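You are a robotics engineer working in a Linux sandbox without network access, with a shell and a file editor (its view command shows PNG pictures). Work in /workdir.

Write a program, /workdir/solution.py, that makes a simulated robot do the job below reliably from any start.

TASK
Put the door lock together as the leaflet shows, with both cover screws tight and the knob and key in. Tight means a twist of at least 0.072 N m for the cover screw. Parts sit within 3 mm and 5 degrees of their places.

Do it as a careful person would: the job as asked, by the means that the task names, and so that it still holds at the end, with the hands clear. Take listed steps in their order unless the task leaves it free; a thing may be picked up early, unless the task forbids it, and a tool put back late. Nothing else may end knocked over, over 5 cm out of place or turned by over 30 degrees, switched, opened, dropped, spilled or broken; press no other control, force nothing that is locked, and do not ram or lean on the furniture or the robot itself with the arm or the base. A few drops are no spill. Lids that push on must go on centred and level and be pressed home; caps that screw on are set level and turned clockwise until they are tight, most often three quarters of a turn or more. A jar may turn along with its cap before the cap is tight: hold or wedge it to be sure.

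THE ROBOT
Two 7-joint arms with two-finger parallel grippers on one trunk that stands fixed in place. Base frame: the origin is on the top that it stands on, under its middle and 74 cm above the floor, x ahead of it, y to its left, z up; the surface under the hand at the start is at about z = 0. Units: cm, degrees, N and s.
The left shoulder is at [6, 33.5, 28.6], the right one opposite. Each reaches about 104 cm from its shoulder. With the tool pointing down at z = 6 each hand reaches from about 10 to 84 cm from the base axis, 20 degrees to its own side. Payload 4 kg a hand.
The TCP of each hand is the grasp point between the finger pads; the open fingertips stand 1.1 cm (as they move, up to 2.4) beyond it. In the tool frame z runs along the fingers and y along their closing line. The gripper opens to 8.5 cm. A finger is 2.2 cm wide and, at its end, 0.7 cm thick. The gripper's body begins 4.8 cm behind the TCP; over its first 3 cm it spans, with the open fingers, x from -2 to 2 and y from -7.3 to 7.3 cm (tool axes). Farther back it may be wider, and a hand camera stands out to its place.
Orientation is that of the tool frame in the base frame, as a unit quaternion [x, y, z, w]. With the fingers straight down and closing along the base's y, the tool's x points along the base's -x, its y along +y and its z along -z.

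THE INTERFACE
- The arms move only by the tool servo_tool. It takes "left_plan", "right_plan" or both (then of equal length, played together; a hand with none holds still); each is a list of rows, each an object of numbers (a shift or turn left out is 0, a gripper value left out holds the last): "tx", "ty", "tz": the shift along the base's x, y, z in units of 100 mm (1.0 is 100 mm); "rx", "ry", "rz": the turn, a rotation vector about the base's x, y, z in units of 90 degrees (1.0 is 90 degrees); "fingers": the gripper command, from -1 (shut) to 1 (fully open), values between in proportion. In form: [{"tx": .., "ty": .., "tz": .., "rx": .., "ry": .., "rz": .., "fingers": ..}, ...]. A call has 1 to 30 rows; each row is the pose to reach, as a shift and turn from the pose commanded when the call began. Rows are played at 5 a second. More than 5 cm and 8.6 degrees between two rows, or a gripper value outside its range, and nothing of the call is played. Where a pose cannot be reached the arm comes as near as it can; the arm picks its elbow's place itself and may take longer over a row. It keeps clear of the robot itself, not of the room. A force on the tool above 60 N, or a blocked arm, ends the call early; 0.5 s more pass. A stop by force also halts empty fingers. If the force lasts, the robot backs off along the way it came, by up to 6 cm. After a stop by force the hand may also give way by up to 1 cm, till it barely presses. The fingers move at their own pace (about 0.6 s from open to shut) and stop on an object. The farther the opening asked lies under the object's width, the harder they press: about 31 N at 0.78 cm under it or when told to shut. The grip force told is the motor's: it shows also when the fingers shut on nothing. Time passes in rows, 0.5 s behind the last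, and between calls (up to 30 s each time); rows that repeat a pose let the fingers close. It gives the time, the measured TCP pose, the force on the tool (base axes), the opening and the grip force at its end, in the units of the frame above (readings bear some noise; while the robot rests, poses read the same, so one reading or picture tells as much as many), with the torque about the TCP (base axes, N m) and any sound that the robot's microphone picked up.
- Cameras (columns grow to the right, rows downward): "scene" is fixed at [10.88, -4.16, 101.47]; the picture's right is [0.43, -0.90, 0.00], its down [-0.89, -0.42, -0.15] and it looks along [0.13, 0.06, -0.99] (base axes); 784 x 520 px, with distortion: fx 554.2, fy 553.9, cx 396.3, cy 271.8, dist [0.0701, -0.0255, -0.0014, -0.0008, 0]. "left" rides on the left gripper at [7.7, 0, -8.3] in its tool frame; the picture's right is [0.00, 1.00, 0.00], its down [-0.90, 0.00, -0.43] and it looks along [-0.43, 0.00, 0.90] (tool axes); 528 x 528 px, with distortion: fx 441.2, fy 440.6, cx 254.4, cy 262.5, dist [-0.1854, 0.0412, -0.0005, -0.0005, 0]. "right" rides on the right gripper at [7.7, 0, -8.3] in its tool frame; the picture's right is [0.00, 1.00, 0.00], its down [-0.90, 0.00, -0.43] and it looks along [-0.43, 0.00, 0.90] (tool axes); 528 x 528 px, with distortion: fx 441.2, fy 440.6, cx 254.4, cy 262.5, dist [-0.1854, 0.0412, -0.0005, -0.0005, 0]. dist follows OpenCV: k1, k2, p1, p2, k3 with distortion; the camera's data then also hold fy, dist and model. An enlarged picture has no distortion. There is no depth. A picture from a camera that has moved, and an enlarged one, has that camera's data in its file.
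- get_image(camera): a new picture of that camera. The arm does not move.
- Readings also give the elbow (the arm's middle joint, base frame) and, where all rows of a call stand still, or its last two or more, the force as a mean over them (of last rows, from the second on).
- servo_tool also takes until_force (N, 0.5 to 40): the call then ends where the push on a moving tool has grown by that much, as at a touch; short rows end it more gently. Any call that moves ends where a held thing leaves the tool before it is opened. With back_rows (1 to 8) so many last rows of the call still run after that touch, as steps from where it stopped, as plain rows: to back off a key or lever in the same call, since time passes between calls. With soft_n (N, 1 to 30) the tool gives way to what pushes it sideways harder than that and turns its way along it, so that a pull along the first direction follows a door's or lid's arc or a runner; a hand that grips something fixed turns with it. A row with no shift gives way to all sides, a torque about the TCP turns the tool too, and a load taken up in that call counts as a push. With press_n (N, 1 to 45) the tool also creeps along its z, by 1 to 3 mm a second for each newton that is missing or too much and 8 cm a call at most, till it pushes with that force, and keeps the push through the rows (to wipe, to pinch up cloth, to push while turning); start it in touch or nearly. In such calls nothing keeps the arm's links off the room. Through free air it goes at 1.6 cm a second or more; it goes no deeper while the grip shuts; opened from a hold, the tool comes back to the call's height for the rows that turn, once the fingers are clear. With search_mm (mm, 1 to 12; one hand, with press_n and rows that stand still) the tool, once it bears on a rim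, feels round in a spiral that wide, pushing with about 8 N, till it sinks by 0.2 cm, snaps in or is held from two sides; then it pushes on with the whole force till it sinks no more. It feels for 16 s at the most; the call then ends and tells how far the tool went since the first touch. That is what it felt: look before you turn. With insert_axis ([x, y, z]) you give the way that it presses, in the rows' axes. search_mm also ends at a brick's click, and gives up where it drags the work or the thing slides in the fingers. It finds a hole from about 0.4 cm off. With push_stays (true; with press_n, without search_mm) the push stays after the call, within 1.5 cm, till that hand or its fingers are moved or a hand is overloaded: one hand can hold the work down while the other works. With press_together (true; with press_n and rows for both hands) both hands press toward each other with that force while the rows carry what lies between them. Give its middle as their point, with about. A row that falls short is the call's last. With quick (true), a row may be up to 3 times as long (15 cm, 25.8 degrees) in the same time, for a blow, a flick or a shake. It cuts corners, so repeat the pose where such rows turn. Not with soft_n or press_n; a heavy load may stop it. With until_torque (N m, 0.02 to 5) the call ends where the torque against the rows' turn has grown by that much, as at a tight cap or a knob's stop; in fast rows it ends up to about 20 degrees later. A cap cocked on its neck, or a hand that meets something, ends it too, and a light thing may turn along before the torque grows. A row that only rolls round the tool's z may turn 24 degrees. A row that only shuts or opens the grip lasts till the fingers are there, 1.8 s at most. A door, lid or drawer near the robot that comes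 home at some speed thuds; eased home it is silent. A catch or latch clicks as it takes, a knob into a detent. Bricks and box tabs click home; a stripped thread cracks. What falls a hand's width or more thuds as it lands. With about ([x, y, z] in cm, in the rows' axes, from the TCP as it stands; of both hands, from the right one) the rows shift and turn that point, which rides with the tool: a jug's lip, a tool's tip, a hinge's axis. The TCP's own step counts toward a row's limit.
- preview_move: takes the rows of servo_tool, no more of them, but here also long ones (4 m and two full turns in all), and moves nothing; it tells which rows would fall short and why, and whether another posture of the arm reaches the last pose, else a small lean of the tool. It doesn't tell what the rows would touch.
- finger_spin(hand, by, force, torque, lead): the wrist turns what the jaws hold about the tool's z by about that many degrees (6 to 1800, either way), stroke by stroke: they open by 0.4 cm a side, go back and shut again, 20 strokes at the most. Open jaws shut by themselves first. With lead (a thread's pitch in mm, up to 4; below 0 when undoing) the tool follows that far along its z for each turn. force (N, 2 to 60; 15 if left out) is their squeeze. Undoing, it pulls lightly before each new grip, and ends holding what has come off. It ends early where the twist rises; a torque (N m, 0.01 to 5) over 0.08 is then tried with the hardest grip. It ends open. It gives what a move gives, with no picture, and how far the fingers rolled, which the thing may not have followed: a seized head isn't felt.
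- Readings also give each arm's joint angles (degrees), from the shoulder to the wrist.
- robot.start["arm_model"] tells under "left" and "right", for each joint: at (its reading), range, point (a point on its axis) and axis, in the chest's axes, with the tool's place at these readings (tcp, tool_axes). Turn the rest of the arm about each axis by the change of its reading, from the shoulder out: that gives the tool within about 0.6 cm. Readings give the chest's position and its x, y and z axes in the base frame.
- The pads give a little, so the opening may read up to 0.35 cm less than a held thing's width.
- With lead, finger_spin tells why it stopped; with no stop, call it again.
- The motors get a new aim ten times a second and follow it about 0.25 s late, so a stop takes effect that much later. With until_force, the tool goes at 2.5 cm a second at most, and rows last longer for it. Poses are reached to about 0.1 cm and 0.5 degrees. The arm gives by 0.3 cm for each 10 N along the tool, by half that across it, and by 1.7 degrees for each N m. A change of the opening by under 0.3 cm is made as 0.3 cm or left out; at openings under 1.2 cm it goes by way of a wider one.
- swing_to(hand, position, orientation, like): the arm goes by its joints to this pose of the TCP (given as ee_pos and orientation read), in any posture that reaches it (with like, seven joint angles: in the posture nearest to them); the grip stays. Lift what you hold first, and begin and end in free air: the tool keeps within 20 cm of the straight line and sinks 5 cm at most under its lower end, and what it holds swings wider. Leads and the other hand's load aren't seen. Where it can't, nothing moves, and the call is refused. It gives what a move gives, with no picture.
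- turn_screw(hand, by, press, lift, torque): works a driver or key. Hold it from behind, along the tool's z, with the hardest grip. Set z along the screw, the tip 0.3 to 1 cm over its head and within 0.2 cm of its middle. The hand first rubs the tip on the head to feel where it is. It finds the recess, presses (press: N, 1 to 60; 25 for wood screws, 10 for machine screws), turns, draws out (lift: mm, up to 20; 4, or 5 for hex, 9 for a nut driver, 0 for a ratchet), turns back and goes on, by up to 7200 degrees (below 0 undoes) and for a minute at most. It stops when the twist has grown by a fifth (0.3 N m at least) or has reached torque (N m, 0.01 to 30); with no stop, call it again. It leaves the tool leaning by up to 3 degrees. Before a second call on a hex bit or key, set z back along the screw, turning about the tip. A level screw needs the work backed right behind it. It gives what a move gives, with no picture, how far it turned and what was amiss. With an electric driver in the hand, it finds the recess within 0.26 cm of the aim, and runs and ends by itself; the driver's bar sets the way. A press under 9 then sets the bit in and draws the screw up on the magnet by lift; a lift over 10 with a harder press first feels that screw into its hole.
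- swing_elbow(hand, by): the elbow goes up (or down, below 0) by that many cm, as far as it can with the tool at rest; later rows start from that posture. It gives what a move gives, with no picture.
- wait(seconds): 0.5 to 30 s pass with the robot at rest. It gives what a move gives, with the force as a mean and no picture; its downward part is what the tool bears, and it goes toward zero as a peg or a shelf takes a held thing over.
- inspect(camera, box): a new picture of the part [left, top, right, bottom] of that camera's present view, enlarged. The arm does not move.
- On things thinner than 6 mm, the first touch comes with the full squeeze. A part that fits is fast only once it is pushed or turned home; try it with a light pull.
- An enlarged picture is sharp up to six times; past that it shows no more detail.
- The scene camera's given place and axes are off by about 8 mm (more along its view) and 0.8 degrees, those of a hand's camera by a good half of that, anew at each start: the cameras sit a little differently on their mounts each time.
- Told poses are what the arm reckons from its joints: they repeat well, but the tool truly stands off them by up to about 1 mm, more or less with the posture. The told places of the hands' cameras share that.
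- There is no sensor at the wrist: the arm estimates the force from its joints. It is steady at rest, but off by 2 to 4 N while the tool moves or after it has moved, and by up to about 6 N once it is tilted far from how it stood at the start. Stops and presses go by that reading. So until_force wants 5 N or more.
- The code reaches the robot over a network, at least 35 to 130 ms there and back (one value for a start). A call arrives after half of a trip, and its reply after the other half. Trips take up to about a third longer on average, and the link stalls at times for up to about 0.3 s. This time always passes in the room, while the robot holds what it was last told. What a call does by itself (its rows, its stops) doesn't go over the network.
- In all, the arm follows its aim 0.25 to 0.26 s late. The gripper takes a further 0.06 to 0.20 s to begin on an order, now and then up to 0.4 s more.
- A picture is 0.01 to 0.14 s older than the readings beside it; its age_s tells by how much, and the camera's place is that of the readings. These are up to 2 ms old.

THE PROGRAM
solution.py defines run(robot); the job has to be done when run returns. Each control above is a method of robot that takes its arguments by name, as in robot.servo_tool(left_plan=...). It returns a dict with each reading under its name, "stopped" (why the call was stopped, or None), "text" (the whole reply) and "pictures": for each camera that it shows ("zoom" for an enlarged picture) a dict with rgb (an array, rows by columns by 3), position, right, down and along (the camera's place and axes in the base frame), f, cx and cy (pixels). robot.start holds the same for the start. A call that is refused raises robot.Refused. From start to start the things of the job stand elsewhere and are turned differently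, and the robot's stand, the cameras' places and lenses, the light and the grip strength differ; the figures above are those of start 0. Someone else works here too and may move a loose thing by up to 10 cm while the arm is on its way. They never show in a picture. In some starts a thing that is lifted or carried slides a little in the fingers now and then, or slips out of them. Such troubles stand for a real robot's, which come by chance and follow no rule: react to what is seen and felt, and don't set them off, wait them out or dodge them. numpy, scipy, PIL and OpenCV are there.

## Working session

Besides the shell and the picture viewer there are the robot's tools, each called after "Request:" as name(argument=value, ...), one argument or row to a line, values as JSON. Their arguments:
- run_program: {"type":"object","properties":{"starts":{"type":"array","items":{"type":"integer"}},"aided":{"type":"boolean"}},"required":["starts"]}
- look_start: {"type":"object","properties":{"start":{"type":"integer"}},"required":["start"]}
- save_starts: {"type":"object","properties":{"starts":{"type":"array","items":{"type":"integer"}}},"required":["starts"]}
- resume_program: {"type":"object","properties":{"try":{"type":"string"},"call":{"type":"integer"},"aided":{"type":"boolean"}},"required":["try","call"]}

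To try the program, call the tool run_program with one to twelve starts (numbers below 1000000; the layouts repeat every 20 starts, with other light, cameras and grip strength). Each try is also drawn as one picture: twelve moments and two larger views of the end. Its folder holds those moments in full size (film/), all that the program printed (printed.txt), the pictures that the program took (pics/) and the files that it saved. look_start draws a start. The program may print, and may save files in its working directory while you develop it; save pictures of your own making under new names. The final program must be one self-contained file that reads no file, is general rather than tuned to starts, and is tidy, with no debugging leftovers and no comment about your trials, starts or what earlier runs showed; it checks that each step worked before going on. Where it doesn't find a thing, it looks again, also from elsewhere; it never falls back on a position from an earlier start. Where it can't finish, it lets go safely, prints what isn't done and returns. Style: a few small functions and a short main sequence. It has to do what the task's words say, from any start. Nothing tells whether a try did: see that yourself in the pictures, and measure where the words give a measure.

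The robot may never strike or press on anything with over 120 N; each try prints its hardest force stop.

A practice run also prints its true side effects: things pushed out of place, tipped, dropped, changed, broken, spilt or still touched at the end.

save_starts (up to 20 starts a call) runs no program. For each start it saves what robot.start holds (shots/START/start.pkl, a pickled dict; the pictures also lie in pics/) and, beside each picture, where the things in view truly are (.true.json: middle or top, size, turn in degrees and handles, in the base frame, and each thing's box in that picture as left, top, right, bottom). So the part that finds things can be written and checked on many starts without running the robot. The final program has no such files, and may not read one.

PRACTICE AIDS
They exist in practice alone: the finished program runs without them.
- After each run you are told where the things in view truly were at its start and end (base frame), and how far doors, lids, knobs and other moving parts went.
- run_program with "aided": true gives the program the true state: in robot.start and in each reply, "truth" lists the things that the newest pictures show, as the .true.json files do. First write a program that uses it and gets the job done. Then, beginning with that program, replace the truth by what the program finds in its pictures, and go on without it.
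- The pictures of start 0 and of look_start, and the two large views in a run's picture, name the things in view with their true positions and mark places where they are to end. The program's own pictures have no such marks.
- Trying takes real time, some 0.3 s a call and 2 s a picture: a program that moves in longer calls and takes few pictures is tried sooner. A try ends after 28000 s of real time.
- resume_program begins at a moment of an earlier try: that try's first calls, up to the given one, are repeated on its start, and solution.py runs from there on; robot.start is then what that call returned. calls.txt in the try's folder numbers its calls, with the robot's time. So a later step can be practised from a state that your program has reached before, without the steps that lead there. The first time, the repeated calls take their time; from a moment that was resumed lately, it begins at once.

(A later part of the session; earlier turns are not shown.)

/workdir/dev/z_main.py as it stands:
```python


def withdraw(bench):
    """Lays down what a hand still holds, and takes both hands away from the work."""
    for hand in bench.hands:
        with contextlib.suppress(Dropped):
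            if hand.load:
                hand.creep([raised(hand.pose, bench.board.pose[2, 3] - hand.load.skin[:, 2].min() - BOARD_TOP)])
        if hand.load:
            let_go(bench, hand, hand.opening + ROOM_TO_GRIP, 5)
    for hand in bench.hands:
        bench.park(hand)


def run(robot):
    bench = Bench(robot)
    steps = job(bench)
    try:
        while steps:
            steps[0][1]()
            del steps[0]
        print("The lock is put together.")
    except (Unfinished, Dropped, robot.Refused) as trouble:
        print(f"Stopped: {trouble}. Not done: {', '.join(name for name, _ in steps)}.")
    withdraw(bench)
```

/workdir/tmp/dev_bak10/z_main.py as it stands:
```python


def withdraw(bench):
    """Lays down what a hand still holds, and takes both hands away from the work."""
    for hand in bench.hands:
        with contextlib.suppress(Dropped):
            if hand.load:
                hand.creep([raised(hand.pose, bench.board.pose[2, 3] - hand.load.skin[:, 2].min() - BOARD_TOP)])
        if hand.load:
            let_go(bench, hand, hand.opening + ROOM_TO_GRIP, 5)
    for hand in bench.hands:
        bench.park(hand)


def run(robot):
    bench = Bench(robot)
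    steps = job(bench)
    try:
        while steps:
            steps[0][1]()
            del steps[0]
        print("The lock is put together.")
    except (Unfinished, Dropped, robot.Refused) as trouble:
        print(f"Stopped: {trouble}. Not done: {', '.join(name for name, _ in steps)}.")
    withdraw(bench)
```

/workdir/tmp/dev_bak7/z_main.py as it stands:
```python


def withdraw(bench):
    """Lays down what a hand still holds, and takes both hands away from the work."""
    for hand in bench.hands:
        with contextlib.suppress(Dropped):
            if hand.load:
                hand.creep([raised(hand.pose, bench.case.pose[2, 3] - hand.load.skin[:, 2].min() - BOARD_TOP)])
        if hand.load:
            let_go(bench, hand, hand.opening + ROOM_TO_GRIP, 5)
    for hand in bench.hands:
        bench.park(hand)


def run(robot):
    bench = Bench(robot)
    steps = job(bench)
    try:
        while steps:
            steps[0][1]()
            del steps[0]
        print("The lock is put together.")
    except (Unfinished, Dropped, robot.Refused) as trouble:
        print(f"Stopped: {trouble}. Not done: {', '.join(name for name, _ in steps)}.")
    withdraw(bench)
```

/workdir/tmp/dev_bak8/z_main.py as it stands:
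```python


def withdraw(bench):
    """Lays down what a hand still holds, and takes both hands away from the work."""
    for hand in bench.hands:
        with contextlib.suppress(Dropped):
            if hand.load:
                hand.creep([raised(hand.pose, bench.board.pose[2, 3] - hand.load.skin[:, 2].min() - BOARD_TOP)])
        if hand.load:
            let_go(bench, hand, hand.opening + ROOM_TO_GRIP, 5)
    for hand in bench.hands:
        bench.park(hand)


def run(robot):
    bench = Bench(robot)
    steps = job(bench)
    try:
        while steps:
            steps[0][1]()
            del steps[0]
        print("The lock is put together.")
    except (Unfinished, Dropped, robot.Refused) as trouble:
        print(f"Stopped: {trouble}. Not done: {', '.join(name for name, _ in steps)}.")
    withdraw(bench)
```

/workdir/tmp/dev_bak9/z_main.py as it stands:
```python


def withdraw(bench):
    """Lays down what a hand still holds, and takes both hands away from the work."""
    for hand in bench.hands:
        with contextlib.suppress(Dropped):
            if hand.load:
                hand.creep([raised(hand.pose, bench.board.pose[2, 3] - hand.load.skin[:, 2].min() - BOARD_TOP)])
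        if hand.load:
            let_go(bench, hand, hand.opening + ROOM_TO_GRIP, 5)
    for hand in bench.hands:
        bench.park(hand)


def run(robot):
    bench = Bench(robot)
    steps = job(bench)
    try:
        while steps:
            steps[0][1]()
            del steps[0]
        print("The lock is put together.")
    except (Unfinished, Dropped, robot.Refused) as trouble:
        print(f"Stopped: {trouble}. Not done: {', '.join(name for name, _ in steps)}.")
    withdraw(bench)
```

Request:
run_program(
  starts=[101,102,103,104,105,106,107,108,109,110],
)

```text
start 101: the program ran to its end; ended at 974 s after 624 calls; force stops 0; side effects: none; picture: runs/062_start101/film.png
truly, at the start (base frame, cm): dead bolt middle [10.8, 6.6, 1.3], turned -140.0 degrees; lock lever middle [21.0, 26.2, 2.0], turned -90.0 degrees; lock lever middle [27.2, 26.2, 2.0], turned -90.0 degrees; lock lever middle [33.4, 26.2, 2.0], turned -90.0 degrees; latch follower middle [39.1, 15.2, 2.2], turned -91.0 degrees; spring latch middle [42.4, 26.9, 1.9], turned 130.0 degrees; lock cover middle [23.0, -26.0, 2.9], turned -90.0 degrees; door knob middle [42.5, -11.0, 5.1], turned -90.0 degrees; door key middle [42.7, -2.5, 4.8], turned -90.0 degrees; cover screw middle [44.0, -20.7, 1.3], turned -30.0 degrees; cover screw middle [34.6, 5.0, 1.3], turned -85.0 degrees; electric cross screwdriver middle [41.9, -31.5, 16.9], turned -90.0 degrees; way bar (green end pushed in: it drives in; red: o middle [41.4, -31.5, 11.8], slid to 0.5 (shut -0.5, open 0.5); lock case middle [29.0, -6.5, 2.5], turned -90.0 degrees; lock leaflet middle [58.7, -6.5, 13.3], turned -90.0 degrees; lock work board middle [31.5, -6.5, 2.3], turned -90.0 degrees
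truly, at the end (base frame, cm): dead bolt middle [26.6, -2.3, 2.3], turned -91.0 degrees; spring latch middle [31.5, -4.2, 2.3], turned -91.0 degrees; lock cover middle [29.1, -6.4, 4.0], turned -91.0 degrees; door knob middle [31.3, -9.2, 5.2], turned -91.0 degrees; door key middle [31.0, -4.6, 6.0], turned -82.0 degrees; electric cross screwdriver middle [41.7, -31.3, 16.9], turned -90.0 degrees; way bar (green end pushed in: it drives in; red: o middle [41.3, -31.4, 11.8], slid to 0.5 (shut -0.5, open 0.5); electric cross screwdriver shaft middle [41.9, -31.5, 6.5], turned to -4664.7 degrees (shut 0.0, open 360.0); tool block middle [42.0, -31.5, 4.5], turned -90.0 degrees; washing tub middle [43.5, -62.5, 5.0], turned -90.0 degrees; orange gym shorts middle [44.5, -64.1, 4.1], its own corners (two of the hem, then the upper outer ends) [[48.2, -66.3, 0.6], [47.4, -58.1, 0.6], [47.0, -56.6, 3.2], [55.6, -65.2, 1.9]], the middle of its top edge [45.9, -57.1, 7.6], 17% lying open; cross screwdriver middle [29.0, -41.5, 2.5], turned 0.0 degrees
truly, parts that move: way bar (green end pushed in: it drives in; red: o slides from -5 (shut) to 5 (open) mm: 5 at the start, 5 to 5 on the way, 5 at the end; electric cross screwdriver shaft turns from 0 (shut) to 360 (open) degrees: -0 at the start, -4664.7 to -0 on the way, -4664.7 at the end
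unfinished key Unfinished('the key was not found')

start 102: the program ran to its end; ended at 1057 s after 621 calls; force stops 0; side effects: none; picture: runs/062_start102/film.png
truly, at the start (base frame, cm): dead bolt middle [25.6, 14.7, 1.9], turned -130.0 degrees; lock lever middle [26.0, 31.2, 2.0], turned -90.0 degrees; lock lever middle [32.2, 31.2, 2.0], turned -90.0 degrees; lock lever middle [38.4, 31.2, 2.0], turned -90.0 degrees; latch follower middle [47.8, 29.4, 2.2], turned -110.0 degrees; spring latch middle [47.5, 18.5, 1.9], turned -90.0 degrees; lock cover middle [28.0, -21.0, 2.9], turned -90.0 degrees; door knob middle [36.8, 14.1, 4.8], turned 166.0 degrees; door key middle [47.7, 2.5, 4.8], turned -90.0 degrees; cover screw middle [51.2, -11.6, 1.3], turned 86.0 degrees; cover screw middle [47.9, -11.9, 1.3], turned -117.0 degrees; electric cross screwdriver middle [46.9, -26.5, 16.9], turned -90.0 degrees; way bar (green end pushed in: it drives in; red: o middle [46.4, -26.5, 11.8], slid to 0.5 (shut -0.5, open 0.5); lock case middle [34.0, -1.5, 2.5], turned -90.0 degrees; lock work board middle [36.5, -1.5, 2.3], turned -90.0 degrees; electric cross screwdriver shaft middle [47.0, -26.5, 6.5], turned to 0.0 degrees (shut 0.0, open 360.0)
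truly, at the end (base frame, cm): dead bolt middle [31.7, 2.6, 2.3], turned -91.0 degrees; lock lever middle [31.6, 0.2, 2.6], turned -91.0 degrees; spring latch middle [36.5, 0.8, 2.3], turned -91.0 degrees; lock cover middle [34.0, -1.4, 4.0], turned -92.0 degrees; door knob middle [36.3, -4.2, 5.2], turned 89.0 degrees; door key middle [34.4, 0.3, 4.7], turned -92.0 degrees; cover screw middle [30.9, -7.2, 2.8], turned -2.0 degrees; cover screw middle [34.1, 3.0, 2.8], turned 63.0 degrees; orange gym shorts middle [49.5, -59.1, 4.1], its own corners (two of the hem, then the upper outer ends) [[53.2, -61.3, 0.6], [52.4, -53.1, 0.6], [52.0, -51.6, 3.2], [60.6, -60.2, 1.9]], the middle of its top edge [50.9, -52.1, 7.6], 17% lying open; washing tub middle [48.5, -57.5, 5.0], turned -90.0 degrees; cross screwdriver middle [34.0, -36.5, 2.5], turned 0.0 degrees
truly, parts that move: way bar (green end pushed in: it drives in; red: o slides from -5 (shut) to 5 (open) mm: 5 at the start, 5 to 5 on the way, 5 at the end; electric cross screwdriver shaft turns from 0 (shut) to 360 (open) degrees: 0 at the start, -4598.1 to 0.1 on the way, -4598.1 at the end
done

start 103: the program ran to its end; ended at 695 s after 237 calls; force stops 0; side effects: none; picture: runs/062_start103/film.png
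truly, at the start (base frame, cm): dead bolt middle [16.0, -9.1, 0.9], turned -104.0 degrees; lock lever middle [26.0, 26.2, 2.0], turned -90.0 degrees; lock lever middle [32.2, 26.2, 2.0], turned -90.0 degrees; lock lever middle [38.4, 26.2, 2.0], turned -90.0 degrees; latch follower middle [36.7, 16.6, 2.2], turned -86.0 degrees; spring latch middle [45.1, 15.0, 1.9], turned -64.0 degrees; lock cover middle [28.0, -26.0, 2.9], turned -90.0 degrees; door knob middle [44.8, -14.9, 4.8], turned -108.0 degrees; door key middle [47.7, -2.5, 4.8], turned -90.0 degrees; cover screw middle [42.5, -20.5, 1.3], turned 40.0 degrees; cover screw middle [50.4, -18.1, 1.3], turned 30.0 degrees; electric cross screwdriver middle [46.9, -31.5, 16.9], turned -90.0 degrees; way bar (green end pushed in: it drives in; red: o middle [46.4, -31.5, 11.8], slid to 0.5 (shut -0.5, open 0.5); tool block middle [47.0, -31.5, 4.5], turned -90.0 degrees; lock leaflet middle [63.7, -6.5, 13.3], turned -90.0 degrees; lock work board middle [36.5, -6.5, 2.3], turned -90.0 degrees
truly, at the end (base frame, cm): dead bolt middle [31.6, -2.4, 2.3], turned -91.0 degrees; lock lever middle [31.5, -4.8, 2.6], turned -90.0 degrees; lock lever middle [31.5, -4.9, 2.3], turned -90.0 degrees; lock lever middle [31.6, -4.8, 2.0], turned -90.0 degrees; latch follower middle [36.3, -0.2, 2.3], turned -145.0 degrees; spring latch middle [45.1, 15.0, 1.9], turned -64.0 degrees; lock cover middle [28.0, -26.0, 2.9], turned -90.0 degrees; door knob middle [44.8, -14.9, 4.8], turned -108.0 degrees; door key middle [47.7, -2.5, 4.8], turned -90.0 degrees; cover screw middle [42.5, -20.5, 1.3], turned 40.0 degrees; cover screw middle [50.4, -18.1, 1.3], turned 30.0 degrees; lock case middle [34.0, -6.5, 2.5], turned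 -90.0 degrees; lock work board middle [36.5, -6.5, 2.3], turned -90.0 degrees; electric cross screwdriver middle [46.9, -31.5, 16.9], turned -90.0 degrees; lock leaflet middle [63.7, -6.5, 13.3], turned -90.0 degrees; way bar (green end pushed in: it drives in; red: o middle [46.4, -31.5, 11.8], slid to 0.5 (shut -0.5, open 0.5)
truly, parts that move: way bar (green end pushed in: it drives in; red: o slides from -5 (shut) to 5 (open) mm: 5 at the start, 5 to 5 on the way, 5 at the end; electric cross screwdriver shaft turns from 0 (shut) to 360 (open) degrees: -0 at the start, -0 to -0 on the way, 0 at the end
unfinished follower Unfinished('the follower could not be picked up')

start 104: the program ran to its end; ended at 2679 s after 1509 calls; force stops 0; side effects: none; picture: runs/062_start104/film.png
truly, at the start (base frame, cm): dead bolt middle [13.7, -3.7, 1.6], turned 35.0 degrees; lock lever middle [21.0, 21.2, 2.0], turned -90.0 degrees; lock lever middle [27.2, 21.2, 2.0], turned -90.0 degrees; lock lever middle [33.4, 21.2, 2.0], turned -90.0 degrees; latch follower middle [35.6, 26.6, 2.2], turned -135.0 degrees; spring latch middle [41.0, 13.0, 1.9], turned -99.0 degrees; lock cover middle [23.0, -31.0, 2.9], turned -90.0 degrees; door knob middle [42.5, -16.0, 5.1], turned -90.0 degrees; door key middle [42.7, -7.5, 4.8], turned -90.0 degrees; cover screw middle [35.7, -37.8, 1.3], turned 44.0 degrees; cover screw middle [45.4, -20.7, 1.3], turned -50.0 degrees; electric cross screwdriver middle [41.9, -36.5, 16.9], turned -90.0 degrees; way bar (green end pushed in: it drives in; red: o middle [41.4, -36.5, 11.8], slid to 0.5 (shut -0.5, open 0.5); tool block middle [42.0, -36.5, 4.5], turned -90.0 degrees; lock leaflet middle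 [58.7, -11.5, 13.3], turned -90.0 degrees; lock work board middle [31.5, -11.5, 2.3], turned -90.0 degrees
truly, at the end (base frame, cm): dead bolt middle [26.6, -7.3, 2.3], turned -91.0 degrees; latch follower middle [31.3, -14.2, 2.3], turned -91.0 degrees; spring latch middle [31.4, -9.2, 2.3], turned -91.0 degrees; lock cover middle [29.0, -11.5, 4.0], turned -90.0 degrees; door knob middle [32.8, 7.5, 4.8], turned -18.0 degrees; door key middle [42.7, -7.5, 4.8], turned -90.0 degrees; cover screw middle [25.9, -17.2, 2.8], turned 16.0 degrees; cover screw middle [29.1, -6.9, 2.8], turned -81.0 degrees; lock leaflet middle [58.7, -11.5, 13.3], turned -90.0 degrees; lock work board middle [31.5, -11.5, 2.3], turned -90.0 degrees; lock case middle [29.0, -11.4, 2.5], turned -91.0 degrees; washing tub middle [43.5, -67.5, 5.0], turned -90.0 degrees; orange gym shorts middle [44.5, -69.1, 4.1], its own corners (two of the hem, then the upper outer ends) [[48.2, -71.3, 0.6], [47.4, -63.1, 0.6], [47.0, -61.6, 3.2], [55.6, -70.2, 1.9]], the middle of its top edge [45.9, -62.1, 7.6], 17% lying open; cross screwdriver middle [29.0, -46.5, 2.5], turned 0.0 degrees; electric cross screwdriver middle [42.0, -36.4, 16.9], turned -90.0 degrees; way bar (green end pushed in: it drives in; red: o middle [41.5, -36.4, 11.9], slid to 0.5 (shut -0.5, open 0.5)
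truly, parts that move: way bar (green end pushed in: it drives in; red: o slides from -5 (shut) to 5 (open) mm: 5 at the start, 5 to 5 on the way, 5 at the end; electric cross screwdriver shaft turns from 0 (shut) to 360 (open) degrees: -0 at the start, -4672.9 to -0 on the way, -4672.9 at the end
unfinished knob Unfinished('the knob could not be picked up')

start 105: the program ran to its end; ended at 910 s after 583 calls; force stops 0; side effects: none; picture: runs/062_start105/film.png
truly, at the start (base frame, cm): dead bolt middle [14.1, -8.7, 0.9], turned -175.0 degrees; lock lever middle [26.0, 26.2, 2.0], turned -90.0 degrees; lock lever middle [32.2, 26.2, 2.0], turned -90.0 degrees; lock lever middle [38.4, 26.2, 2.0], turned -90.0 degrees; latch follower middle [51.4, 12.1, 2.2], turned -148.0 degrees; spring latch middle [46.1, 12.6, 1.9], turned 95.0 degrees; lock cover middle [28.0, -26.0, 2.9], turned -90.0 degrees; door knob middle [49.0, -18.8, 4.8], turned 97.0 degrees; door key middle [47.7, -2.5, 4.8], turned -90.0 degrees; cover screw middle [48.7, -23.2, 1.3], turned -14.0 degrees; cover screw middle [38.9, -29.3, 1.3], turned -79.0 degrees; electric cross screwdriver middle [46.9, -31.5, 16.9], turned -90.0 degrees; way bar (green end pushed in: it drives in; red: o middle [46.4, -31.5, 11.8], slid to 0.5 (shut -0.5, open 0.5); tool block middle [47.0, -31.5, 4.5], turned -90.0 degrees; cross screwdriver middle [34.0, -41.5, 2.5], turned 0.0 degrees; lock leaflet middle [64.0, -4.7, 13.3], turned -90.0 degrees
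truly, at the end (base frame, cm): dead bolt middle [31.6, -2.4, 2.3], turned -91.0 degrees; lock lever middle [31.6, -4.8, 2.6], turned -91.0 degrees; lock lever middle [31.6, -4.8, 2.3], turned -90.0 degrees; spring latch middle [36.4, -4.2, 2.3], turned -91.0 degrees; lock cover middle [34.0, -6.5, 4.0], turned -91.0 degrees; door knob middle [36.4, -9.3, 5.2], turned 179.0 degrees; door key middle [34.3, -4.7, 4.7], turned -92.0 degrees; cover screw middle [30.9, -12.2, 2.8], turned 158.0 degrees; cover screw middle [34.1, -2.0, 2.8], turned -108.0 degrees; orange gym shorts middle [49.5, -64.1, 4.1], its own corners (two of the hem, then the upper outer ends) [[53.2, -66.3, 0.6], [52.4, -58.1, 0.6], [52.0, -56.6, 3.2], [60.6, -65.2, 1.9]], the middle of its top edge [50.9, -57.1, 7.6], 17% lying open; washing tub middle [48.5, -62.5, 5.0], turned -90.0 degrees; cross screwdriver middle [34.0, -41.5, 2.5], turned 0.0 degrees; electric cross screwdriver middle [47.0, -31.4, 16.9], turned -90.0 degrees; way bar (green end pushed in: it drives in; red: o middle [46.5, -31.4, 11.9], slid to 0.5 (shut -0.5, open 0.5)
truly, parts that move: way bar (green end pushed in: it drives in; red: o slides from -5 (shut) to 5 (open) mm: 5 at the start, 5 to 5 on the way, 5 at the end; electric cross screwdriver shaft turns from 0 (shut) to 360 (open) degrees: -0 at the start, -4619.8 to 0.1 on the way, -4619.8 at the end
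done

start 106: the program ran to its end; ended at 1907 s after 1188 calls; force stops 0; side effects: none; picture: runs/062_start106/film.png
truly, at the start (base frame, cm): dead bolt middle [21.5, 12.3, 1.9], turned 177.0 degrees; lock lever middle [26.0, 26.2, 2.0], turned -90.0 degrees; lock lever middle [32.2, 26.2, 2.0], turned -90.0 degrees; lock lever middle [38.4, 26.2, 2.0], turned -90.0 degrees; latch follower middle [38.6, 17.0, 2.2], turned -39.0 degrees; spring latch middle [47.2, 14.2, 1.9], turned -73.0 degrees; lock cover middle [28.0, -26.0, 2.9], turned -90.0 degrees; door knob middle [45.5, -15.6, 4.8], turned -5.0 degrees; door key middle [47.7, -2.5, 4.8], turned -90.0 degrees; cover screw middle [48.5, -22.8, 1.3], turned -79.0 degrees; cover screw middle [51.7, -0.6, 1.3], turned 41.0 degrees; electric cross screwdriver middle [46.9, -31.5, 16.9], turned -90.0 degrees; way bar (green end pushed in: it drives in; red: o middle [46.4, -31.5, 11.8], slid to 0.5 (shut -0.5, open 0.5); lock leaflet middle [63.7, -6.5, 13.3], turned -90.0 degrees; electric cross screwdriver shaft middle [47.0, -31.5, 6.5], turned to -0.0 degrees (shut 0.0, open 360.0); lock case middle [34.0, -6.5, 2.5], turned -90.0 degrees
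truly, at the end (base frame, cm): dead bolt middle [31.7, -2.4, 2.3], turned -92.0 degrees; spring latch middle [36.4, -4.3, 2.3], turned -91.0 degrees; lock cover middle [34.1, -6.6, 4.0], turned -91.0 degrees; door knob middle [36.3, -9.2, 5.2], turned -1.0 degrees; door key middle [43.1, -5.4, 1.8], turned 178.0 degrees; cover screw middle [30.9, -12.3, 2.8], turned 28.0 degrees; orange gym shorts middle [49.5, -64.1, 4.1], its own corners (two of the hem, then the upper outer ends) [[53.2, -66.3, 0.6], [52.4, -58.1, 0.6], [52.0, -56.6, 3.2], [60.6, -65.2, 1.9]], the middle of its top edge [50.9, -57.1, 7.6], 17% lying open; washing tub middle [48.5, -62.5, 5.0], turned -90.0 degrees; cross screwdriver middle [34.0, -41.5, 2.5], turned 0.0 degrees; lock work board middle [36.5, -6.5, 2.3], turned -90.0 degrees; lock case middle [34.0, -6.5, 2.5], turned -91.0 degrees; electric cross screwdriver middle [46.7, -31.2, 16.9], turned -90.0 degrees; way bar (green end pushed in: it drives in; red: o middle [46.3, -31.4, 11.8], slid to 0.5 (shut -0.5, open 0.5)
truly, parts that move: way bar (green end pushed in: it drives in; red: o slides from -5 (shut) to 5 (open) mm: 5 at the start, 5 to 5 on the way, 5 at the end; electric cross screwdriver shaft turns from 0 (shut) to 360 (open) degrees: -0 at the start, -4660.1 to -0 on the way, -4660.1 at the end
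unfinished key Unfinished('the key was not found')

start 107: the program ran to its end; ended at 984 s after 601 calls; force stops 0; side effects: none; picture: runs/062_start107/film.png
truly, at the start (base frame, cm): dead bolt middle [20.2, 3.9, 1.9], turned 101.0 degrees; lock lever middle [26.0, 26.2, 2.0], turned -90.0 degrees; lock lever middle [32.2, 26.2, 2.0], turned -90.0 degrees; lock lever middle [38.4, 26.2, 2.0], turned -90.0 degrees; latch follower middle [42.7, 20.4, 2.2], turned -46.0 degrees; spring latch middle [42.7, 11.5, 1.9], turned -142.0 degrees; lock cover middle [28.0, -26.0, 2.9], turned -90.0 degrees; door knob middle [46.9, -21.2, 4.8], turned -66.0 degrees; door key middle [47.7, -2.5, 4.8], turned -90.0 degrees; cover screw middle [46.4, 1.8, 1.3], turned -3.0 degrees; cover screw middle [49.5, -6.6, 1.3], turned -69.0 degrees; electric cross screwdriver middle [46.9, -31.5, 16.9], turned -90.0 degrees; way bar (green end pushed in: it drives in; red: o middle [46.4, -31.5, 11.8], slid to 0.5 (shut -0.5, open 0.5); electric cross screwdriver shaft middle [47.0, -31.5, 6.5], turned to -0.0 degrees (shut 0.0, open 360.0); lock leaflet middle [63.7, -6.5, 13.3], turned -90.0 degrees; lock case middle [34.0, -6.5, 2.5], turned -90.0 degrees
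truly, at the end (base frame, cm): dead bolt middle [31.6, -2.4, 2.3], turned -91.0 degrees; lock lever middle [31.7, -4.8, 2.6], turned -92.0 degrees; lock lever middle [31.7, -4.7, 2.3], turned -91.0 degrees; lock lever middle [31.7, -4.7, 2.0], turned -91.0 degrees; latch follower middle [36.3, -9.3, 2.3], turned -91.0 degrees; spring latch middle [36.4, -4.3, 2.3], turned -91.0 degrees; lock cover middle [34.0, -6.5, 4.0], turned -92.0 degrees; door knob middle [36.4, -9.2, 5.2], turned -92.0 degrees; door key middle [34.4, -4.7, 4.7], turned -92.0 degrees; cover screw middle [30.9, -12.2, 2.8], turned -94.0 degrees; cover screw middle [34.1, -2.0, 2.8], turned -148.0 degrees; orange gym shorts middle [49.5, -64.1, 4.1], its own corners (two of the hem, then the upper outer ends) [[53.2, -66.3, 0.6], [52.4, -58.1, 0.6], [52.0, -56.6, 3.2], [60.6, -65.2, 1.9]], the middle of its top edge [50.9, -57.1, 7.6], 17% lying open; washing tub middle [48.5, -62.5, 5.0], turned -90.0 degrees; cross screwdriver middle [34.0, -41.5, 2.5], turned 0.0 degrees; electric cross screwdriver middle [46.7, -31.7, 16.9], turned -90.0 degrees; way bar (green end pushed in: it drives in; red: o middle [46.3, -31.6, 11.8], slid to 0.5 (shut -0.5, open 0.5)
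truly, parts that move: way bar (green end pushed in: it drives in; red: o slides from -5 (shut) to 5 (open) mm: 5 at the start, 5 to 5 on the way, 5 at the end; electric cross screwdriver shaft turns from 0 (shut) to 360 (open) degrees: -0 at the start, -4600.7 to -0 on the way, -4600.7 at the end
done

start 108: the program ran to its end; ended at 761 s after 290 calls; force stops 0; side effects: none; picture: runs/062_start108/film.png
truly, at the start (base frame, cm): dead bolt middle [10.4, 0.8, 0.9], turned 125.0 degrees; lock lever middle [21.0, 26.2, 2.0], turned -90.0 degrees; lock lever middle [27.2, 26.2, 2.0], turned -90.0 degrees; lock lever middle [33.4, 26.2, 2.0], turned -90.0 degrees; latch follower middle [30.3, 14.3, 2.2], turned -153.0 degrees; spring latch middle [42.9, 24.4, 1.9], turned -70.0 degrees; lock cover middle [23.0, -26.0, 2.9], turned -90.0 degrees; door knob middle [41.6, 7.0, 4.8], turned -87.0 degrees; door key middle [42.7, -2.5, 4.8], turned -90.0 degrees; cover screw middle [38.2, -16.0, 1.3], turned 28.0 degrees; cover screw middle [32.1, -30.0, 1.3], turned -44.0 degrees; electric cross screwdriver middle [41.9, -31.5, 16.9], turned -90.0 degrees; way bar (green end pushed in: it drives in; red: o middle [41.4, -31.5, 11.8], slid to 0.5 (shut -0.5, open 0.5); tool block middle [42.0, -31.5, 4.5], turned -90.0 degrees; lock leaflet middle [58.7, -6.5, 13.3], turned -90.0 degrees; lock work board middle [31.5, -6.5, 2.3], turned -90.0 degrees
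truly, at the end (base frame, cm): dead bolt middle [26.5, -2.4, 2.3], turned -90.0 degrees; lock lever middle [26.5, -4.9, 2.6], turned -90.0 degrees; lock lever middle [26.5, -4.9, 2.3], turned -90.0 degrees; lock lever middle [26.5, -4.9, 2.0], turned -90.0 degrees; latch follower middle [31.1, -11.7, 2.3], turned 85.0 degrees; spring latch middle [42.9, 24.4, 1.9], turned -70.0 degrees; lock cover middle [23.0, -26.0, 2.9], turned -90.0 degrees; door knob middle [41.6, 7.0, 4.8], turned -87.0 degrees; door key middle [42.7, -2.5, 4.8], turned -90.0 degrees; cover screw middle [38.2, -16.0, 1.3], turned 28.0 degrees; cover screw middle [32.1, -30.0, 1.3], turned -44.0 degrees; electric cross screwdriver middle [41.9, -31.5, 16.9], turned -90.0 degrees; way bar (green end pushed in: it drives in; red: o middle [41.4, -31.5, 11.8], slid to 0.5 (shut -0.5, open 0.5); lock case middle [28.9, -6.5, 2.5], turned -90.0 degrees; electric cross screwdriver shaft middle [42.0, -31.5, 6.5], turned to -0.1 degrees (shut 0.0, open 360.0); lock work board middle [31.5, -6.5, 2.3], turned -90.0 degrees
truly, parts that move: way bar (green end pushed in: it drives in; red: o slides from -5 (shut) to 5 (open) mm: 5 at the start, 5 to 5 on the way, 5 at the end; electric cross screwdriver shaft turns from 0 (shut) to 360 (open) degrees: -0 at the start, -0.1 to 0.1 on the way, -0.1 at the end
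unfinished follower Unfinished('the follower could not be picked up')

start 109: the program ran to its end; ended at 882 s after 551 calls; force stops 0; side effects: none; picture: runs/062_start109/film.png
truly, at the start (base frame, cm): dead bolt middle [24.9, 27.6, 1.9], turned 152.0 degrees; lock lever middle [21.0, 36.2, 2.0], turned -90.0 degrees; lock lever middle [27.2, 36.2, 2.0], turned -90.0 degrees; lock lever middle [33.4, 36.2, 2.0], turned -90.0 degrees; latch follower middle [36.9, 44.8, 2.2], turned 0.0 degrees; spring latch middle [46.1, 30.8, 1.8], turned 178.0 degrees; lock cover middle [23.0, -16.0, 2.9], turned -90.0 degrees; door knob middle [44.3, -6.8, 4.8], turned -153.0 degrees; door key middle [42.7, 7.5, 4.8], turned -90.0 degrees; cover screw middle [37.6, 3.2, 1.3], turned -45.0 degrees; cover screw middle [33.3, -18.1, 1.3], turned -165.0 degrees; electric cross screwdriver middle [41.9, -21.5, 16.9], turned -90.0 degrees; way bar (green end pushed in: it drives in; red: o middle [41.4, -21.5, 11.8], slid to 0.5 (shut -0.5, open 0.5); lock case middle [29.0, 3.5, 2.5], turned -90.0 degrees; lock work board middle [31.5, 3.5, 2.3], turned -90.0 degrees; lock leaflet middle [59.1, 5.1, 13.3], turned -90.0 degrees
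truly, at the end (base frame, cm): dead bolt middle [26.7, 7.8, 2.3], turned -90.0 degrees; lock lever middle [26.7, 5.3, 2.6], turned -90.0 degrees; spring latch middle [31.4, 5.9, 2.3], turned -90.0 degrees; lock cover middle [29.1, 3.6, 4.0], turned -92.0 degrees; door knob middle [31.4, 0.8, 5.1], turned 179.0 degrees; door key middle [29.4, 5.4, 4.7], turned -92.0 degrees; cover screw middle [29.1, 8.1, 2.8], turned 95.0 degrees; cover screw middle [25.9, -2.2, 2.8], turned 137.0 degrees; orange gym shorts middle [44.5, -54.1, 4.1], its own corners (two of the hem, then the upper outer ends) [[48.2, -56.3, 0.6], [47.4, -48.1, 0.6], [47.0, -46.6, 3.2], [55.6, -55.2, 1.9]], the middle of its top edge [45.9, -47.1, 7.6], 17% lying open; washing tub middle [43.5, -52.5, 5.0], turned -90.0 degrees; cross screwdriver middle [29.0, -31.5, 2.5], turned 0.0 degrees
truly, parts that move: way bar (green end pushed in: it drives in; red: o slides from -5 (shut) to 5 (open) mm: 5 at the start, 5 to 5 on the way, 5 at the end; electric cross screwdriver shaft turns from 0 (shut) to 360 (open) degrees: -0 at the start, -4654.2 to -0 on the way, -4654.1 at the end
done

start 110: the program ran to its end; ended at 1277 s after 820 calls; force stops 0; side effects: none; picture: runs/062_start110/film.png
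truly, at the start (base frame, cm): dead bolt middle [23.2, -0.5, 1.9], turned 91.0 degrees; lock lever middle [26.0, 21.2, 2.0], turned -90.0 degrees; lock lever middle [32.2, 21.2, 2.0], turned -90.0 degrees; lock lever middle [38.4, 21.2, 2.0], turned -90.0 degrees; latch follower middle [40.0, 28.8, 2.2], turned -150.0 degrees; spring latch middle [51.3, 16.5, 1.9], turned -37.0 degrees; lock cover middle [28.0, -31.0, 2.9], turned -90.0 degrees; door knob middle [45.0, -26.6, 4.8], turned 92.0 degrees; door key middle [47.7, -7.5, 4.8], turned -90.0 degrees; cover screw middle [40.3, -32.5, 1.3], turned -132.0 degrees; cover screw middle [40.6, -37.3, 1.3], turned -60.0 degrees; electric cross screwdriver middle [46.9, -36.5, 16.9], turned -90.0 degrees; way bar (green end pushed in: it drives in; red: o middle [46.4, -36.5, 11.8], slid to 0.5 (shut -0.5, open 0.5); tool block middle [47.0, -36.5, 4.5], turned -90.0 degrees; lock leaflet middle [64.3, -14.2, 13.3], turned -90.0 degrees; cross screwdriver middle [34.0, -46.5, 2.5], turned 0.0 degrees
truly, at the end (base frame, cm): dead bolt middle [31.7, -7.4, 2.3], turned -91.0 degrees; spring latch middle [36.4, -9.3, 2.3], turned -91.0 degrees; lock cover middle [33.9, -11.6, 4.0], turned -91.0 degrees; door knob middle [36.3, -14.2, 5.2], turned 89.0 degrees; door key middle [36.8, -9.0, 7.2], turned -90.0 degrees; cover screw middle [34.1, -7.0, 2.8], turned 115.0 degrees; cover screw middle [30.9, -17.2, 2.8], turned -13.0 degrees; cross screwdriver middle [34.0, -46.5, 2.5], turned 0.0 degrees; washing tub middle [48.5, -67.5, 5.0], turned -90.0 degrees; orange gym shorts middle [49.5, -69.1, 4.1], its own corners (two of the hem, then the upper outer ends) [[53.2, -71.3, 0.6], [52.4, -63.1, 0.6], [52.0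, -61.6, 3.2], [60.6, -70.2, 1.9]], the middle of its top edge [50.9, -62.1, 7.6], 17% lying open; electric cross screwdriver middle [46.7, -36.2, 16.9], turned -91.0 degrees; lock case middle [34.0, -11.5, 2.5], turned -91.0 degrees; lock work board middle [36.5, -11.5, 2.3], turned -90.0 degrees; way bar (green end pushed in: it drives in; red: o middle [46.3, -36.3, 11.8], slid to 0.5 (shut -0.5, open 0.5); tool block middle [47.0, -36.5, 4.5], turned -90.0 degrees
truly, parts that move: way bar (green end pushed in: it drives in; red: o slides from -5 (shut) to 5 (open) mm: 5 at the start, 5 to 5 on the way, 5 at the end; electric cross screwdriver shaft turns from 0 (shut) to 360 (open) degrees: -0 at the start, -4609.8 to -0 on the way, -4609.8 at the end
unfinished key Unfinished('the key was not found')
```

```bash
cd /workdir; ls; ls runs | tail -30; cat build.sh; wc -l dev/*.py
```

```text
__pycache__
build.sh
call.txt
dev
drops.txt
last.txt
mont.py
part.txt
pics
pk.py
rect.py
resume.txt
runs
seed.txt
shots
sm.py
solution.py
start0
tmp
vf.py
056_start85
056_start86
056_start87
056_start88
057_start82
058_start76
059_start76
060_start82
061_start100
061_start89
061_start90
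061_start91
061_start92
061_start93
061_start94
061_start95
061_start96
061_start97
061_start98
061_start99
062_start101
062_start102
062_start103
062_start104
062_start105
062_start106
062_start107
062_start108
062_start109
062_start110
#!/bin/bash
# ./build.sh [files in dev to append]  (default: the final sequence)
cd /workdir/dev
if [ $# -eq 0 ]; then cat [a-y]_*.py z_main.py > ../solution.py; else cat [a-y]_*.py "$@" > ../solution.py; fi
python3 -m py_compile ../solution.py && wc -l ../solution.py
   205 dev/a_geom.py
   258 dev/b_vision.py
   195 dev/c_shapes.py
    17 dev/cal1.py
    31 dev/cal2.py
   191 dev/d_arm.py
   102 dev/debug.py
    89 dev/devlib.py
    28 dev/dimfit.py
    50 dev/dims.py
   177 dev/e_parts.py
     4 dev/ed.py
    23 dev/exp1.py
    19 dev/exp10.py
    12 dev/exp11.py
    31 dev/exp12.py
    17 dev/exp13.py
    26 dev/exp14.py
    13 dev/exp15.py
     8 dev/exp16.py
    12 dev/exp17.py
    17 dev/exp18.py
    10 dev/exp19.py
    22 dev/exp2.py
    38 dev/exp3.py
    18 dev/exp4.py
    27 dev/exp5.py
    15 dev/exp6.py
    20 dev/exp7.py
    21 dev/exp8.py
    18 dev/exp9.py
   121 dev/f_bench.py
    11 dev/fb.py
    30 dev/fit1.py
    22 dev/fit2.py
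    29 dev/fit3.py
    13 dev/fit4.py
   277 dev/g_finding.py
   154 dev/h_handling.py
   218 dev/i_moves.py
   207 dev/j_steps.py
    15 dev/k1.py
    42 dev/lib0.py
    17 dev/ov1.py
    10 dev/t1.py
    25 dev/t10.py
    25 dev/t11.py
     6 dev/t12.py
    17 dev/t13.py
    16 dev/t14.py
    18 dev/t15.py
    10 dev/t16.py
     8 dev/t17.py
    20 dev/t18.py
     9 dev/t19.py
    25 dev/t2.py
     9 dev/t20.py
    29 dev/t21.py
    29 dev/t22.py
    13 dev/t23.py
    18 dev/t24.py
    10 dev/t25.py
    15 dev/t26.py
     7 dev/t27.py
     4 dev/t28.py
     4 dev/t29.py
    34 dev/t3.py
     6 dev/t30.py
    15 dev/t31.py
     8 dev/t32.py
    31 dev/t33.py
    16 dev/t34.py
    19 dev/t35.py
    29 dev/t36.py
    44 dev/t37.py
    18 dev/t38.py
    36 dev/t39.py
    16 dev/t4.py
    20 dev/t40.py
    22 dev/t41.py
    36 dev/t42.py
    23 dev/t43.py
     6 dev/t44.py
    12 dev/t45.py
    19 dev/t46.py
    13 dev/t47.py
    19 dev/t48.py
     5 dev/t49.py
    49 dev/t5.py
    11 dev/t50.py
    11 dev/t51.py
    28 dev/t52.py
    22 dev/t53.py
    15 dev/t54.py
    20 dev/t55.py
    15 dev/t56.py
    13 dev/t57.py
    29 dev/t58.py
     9 dev/t59.py
    12 dev/t6.py
    19 dev/t60.py
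    25 dev/t61.py
    27 dev/t62.py
    11 dev/t63.py
    21 dev/t64.py
    22 dev/t65.py
    25 dev/t66.py
    16 dev/t67.py
    12 dev/t68.py
    30 dev/t69.py
    12 dev/t7.py
    12 dev/t70.py
    10 dev/t71.py
    11 dev/t72.py
    22 dev/t73.py
    12 dev/t74.py
    17 dev/t75.py
     7 dev/t76.py
    15 dev/t77.py
    16 dev/t78.py
    17 dev/t79.py
    28 dev/t8.py
     6 dev/t80.py
     6 dev/t81.py
    16 dev/t82.py
     8 dev/t83.py
    16 dev/t9.py
    25 dev/z_main.py
  4342 total
```

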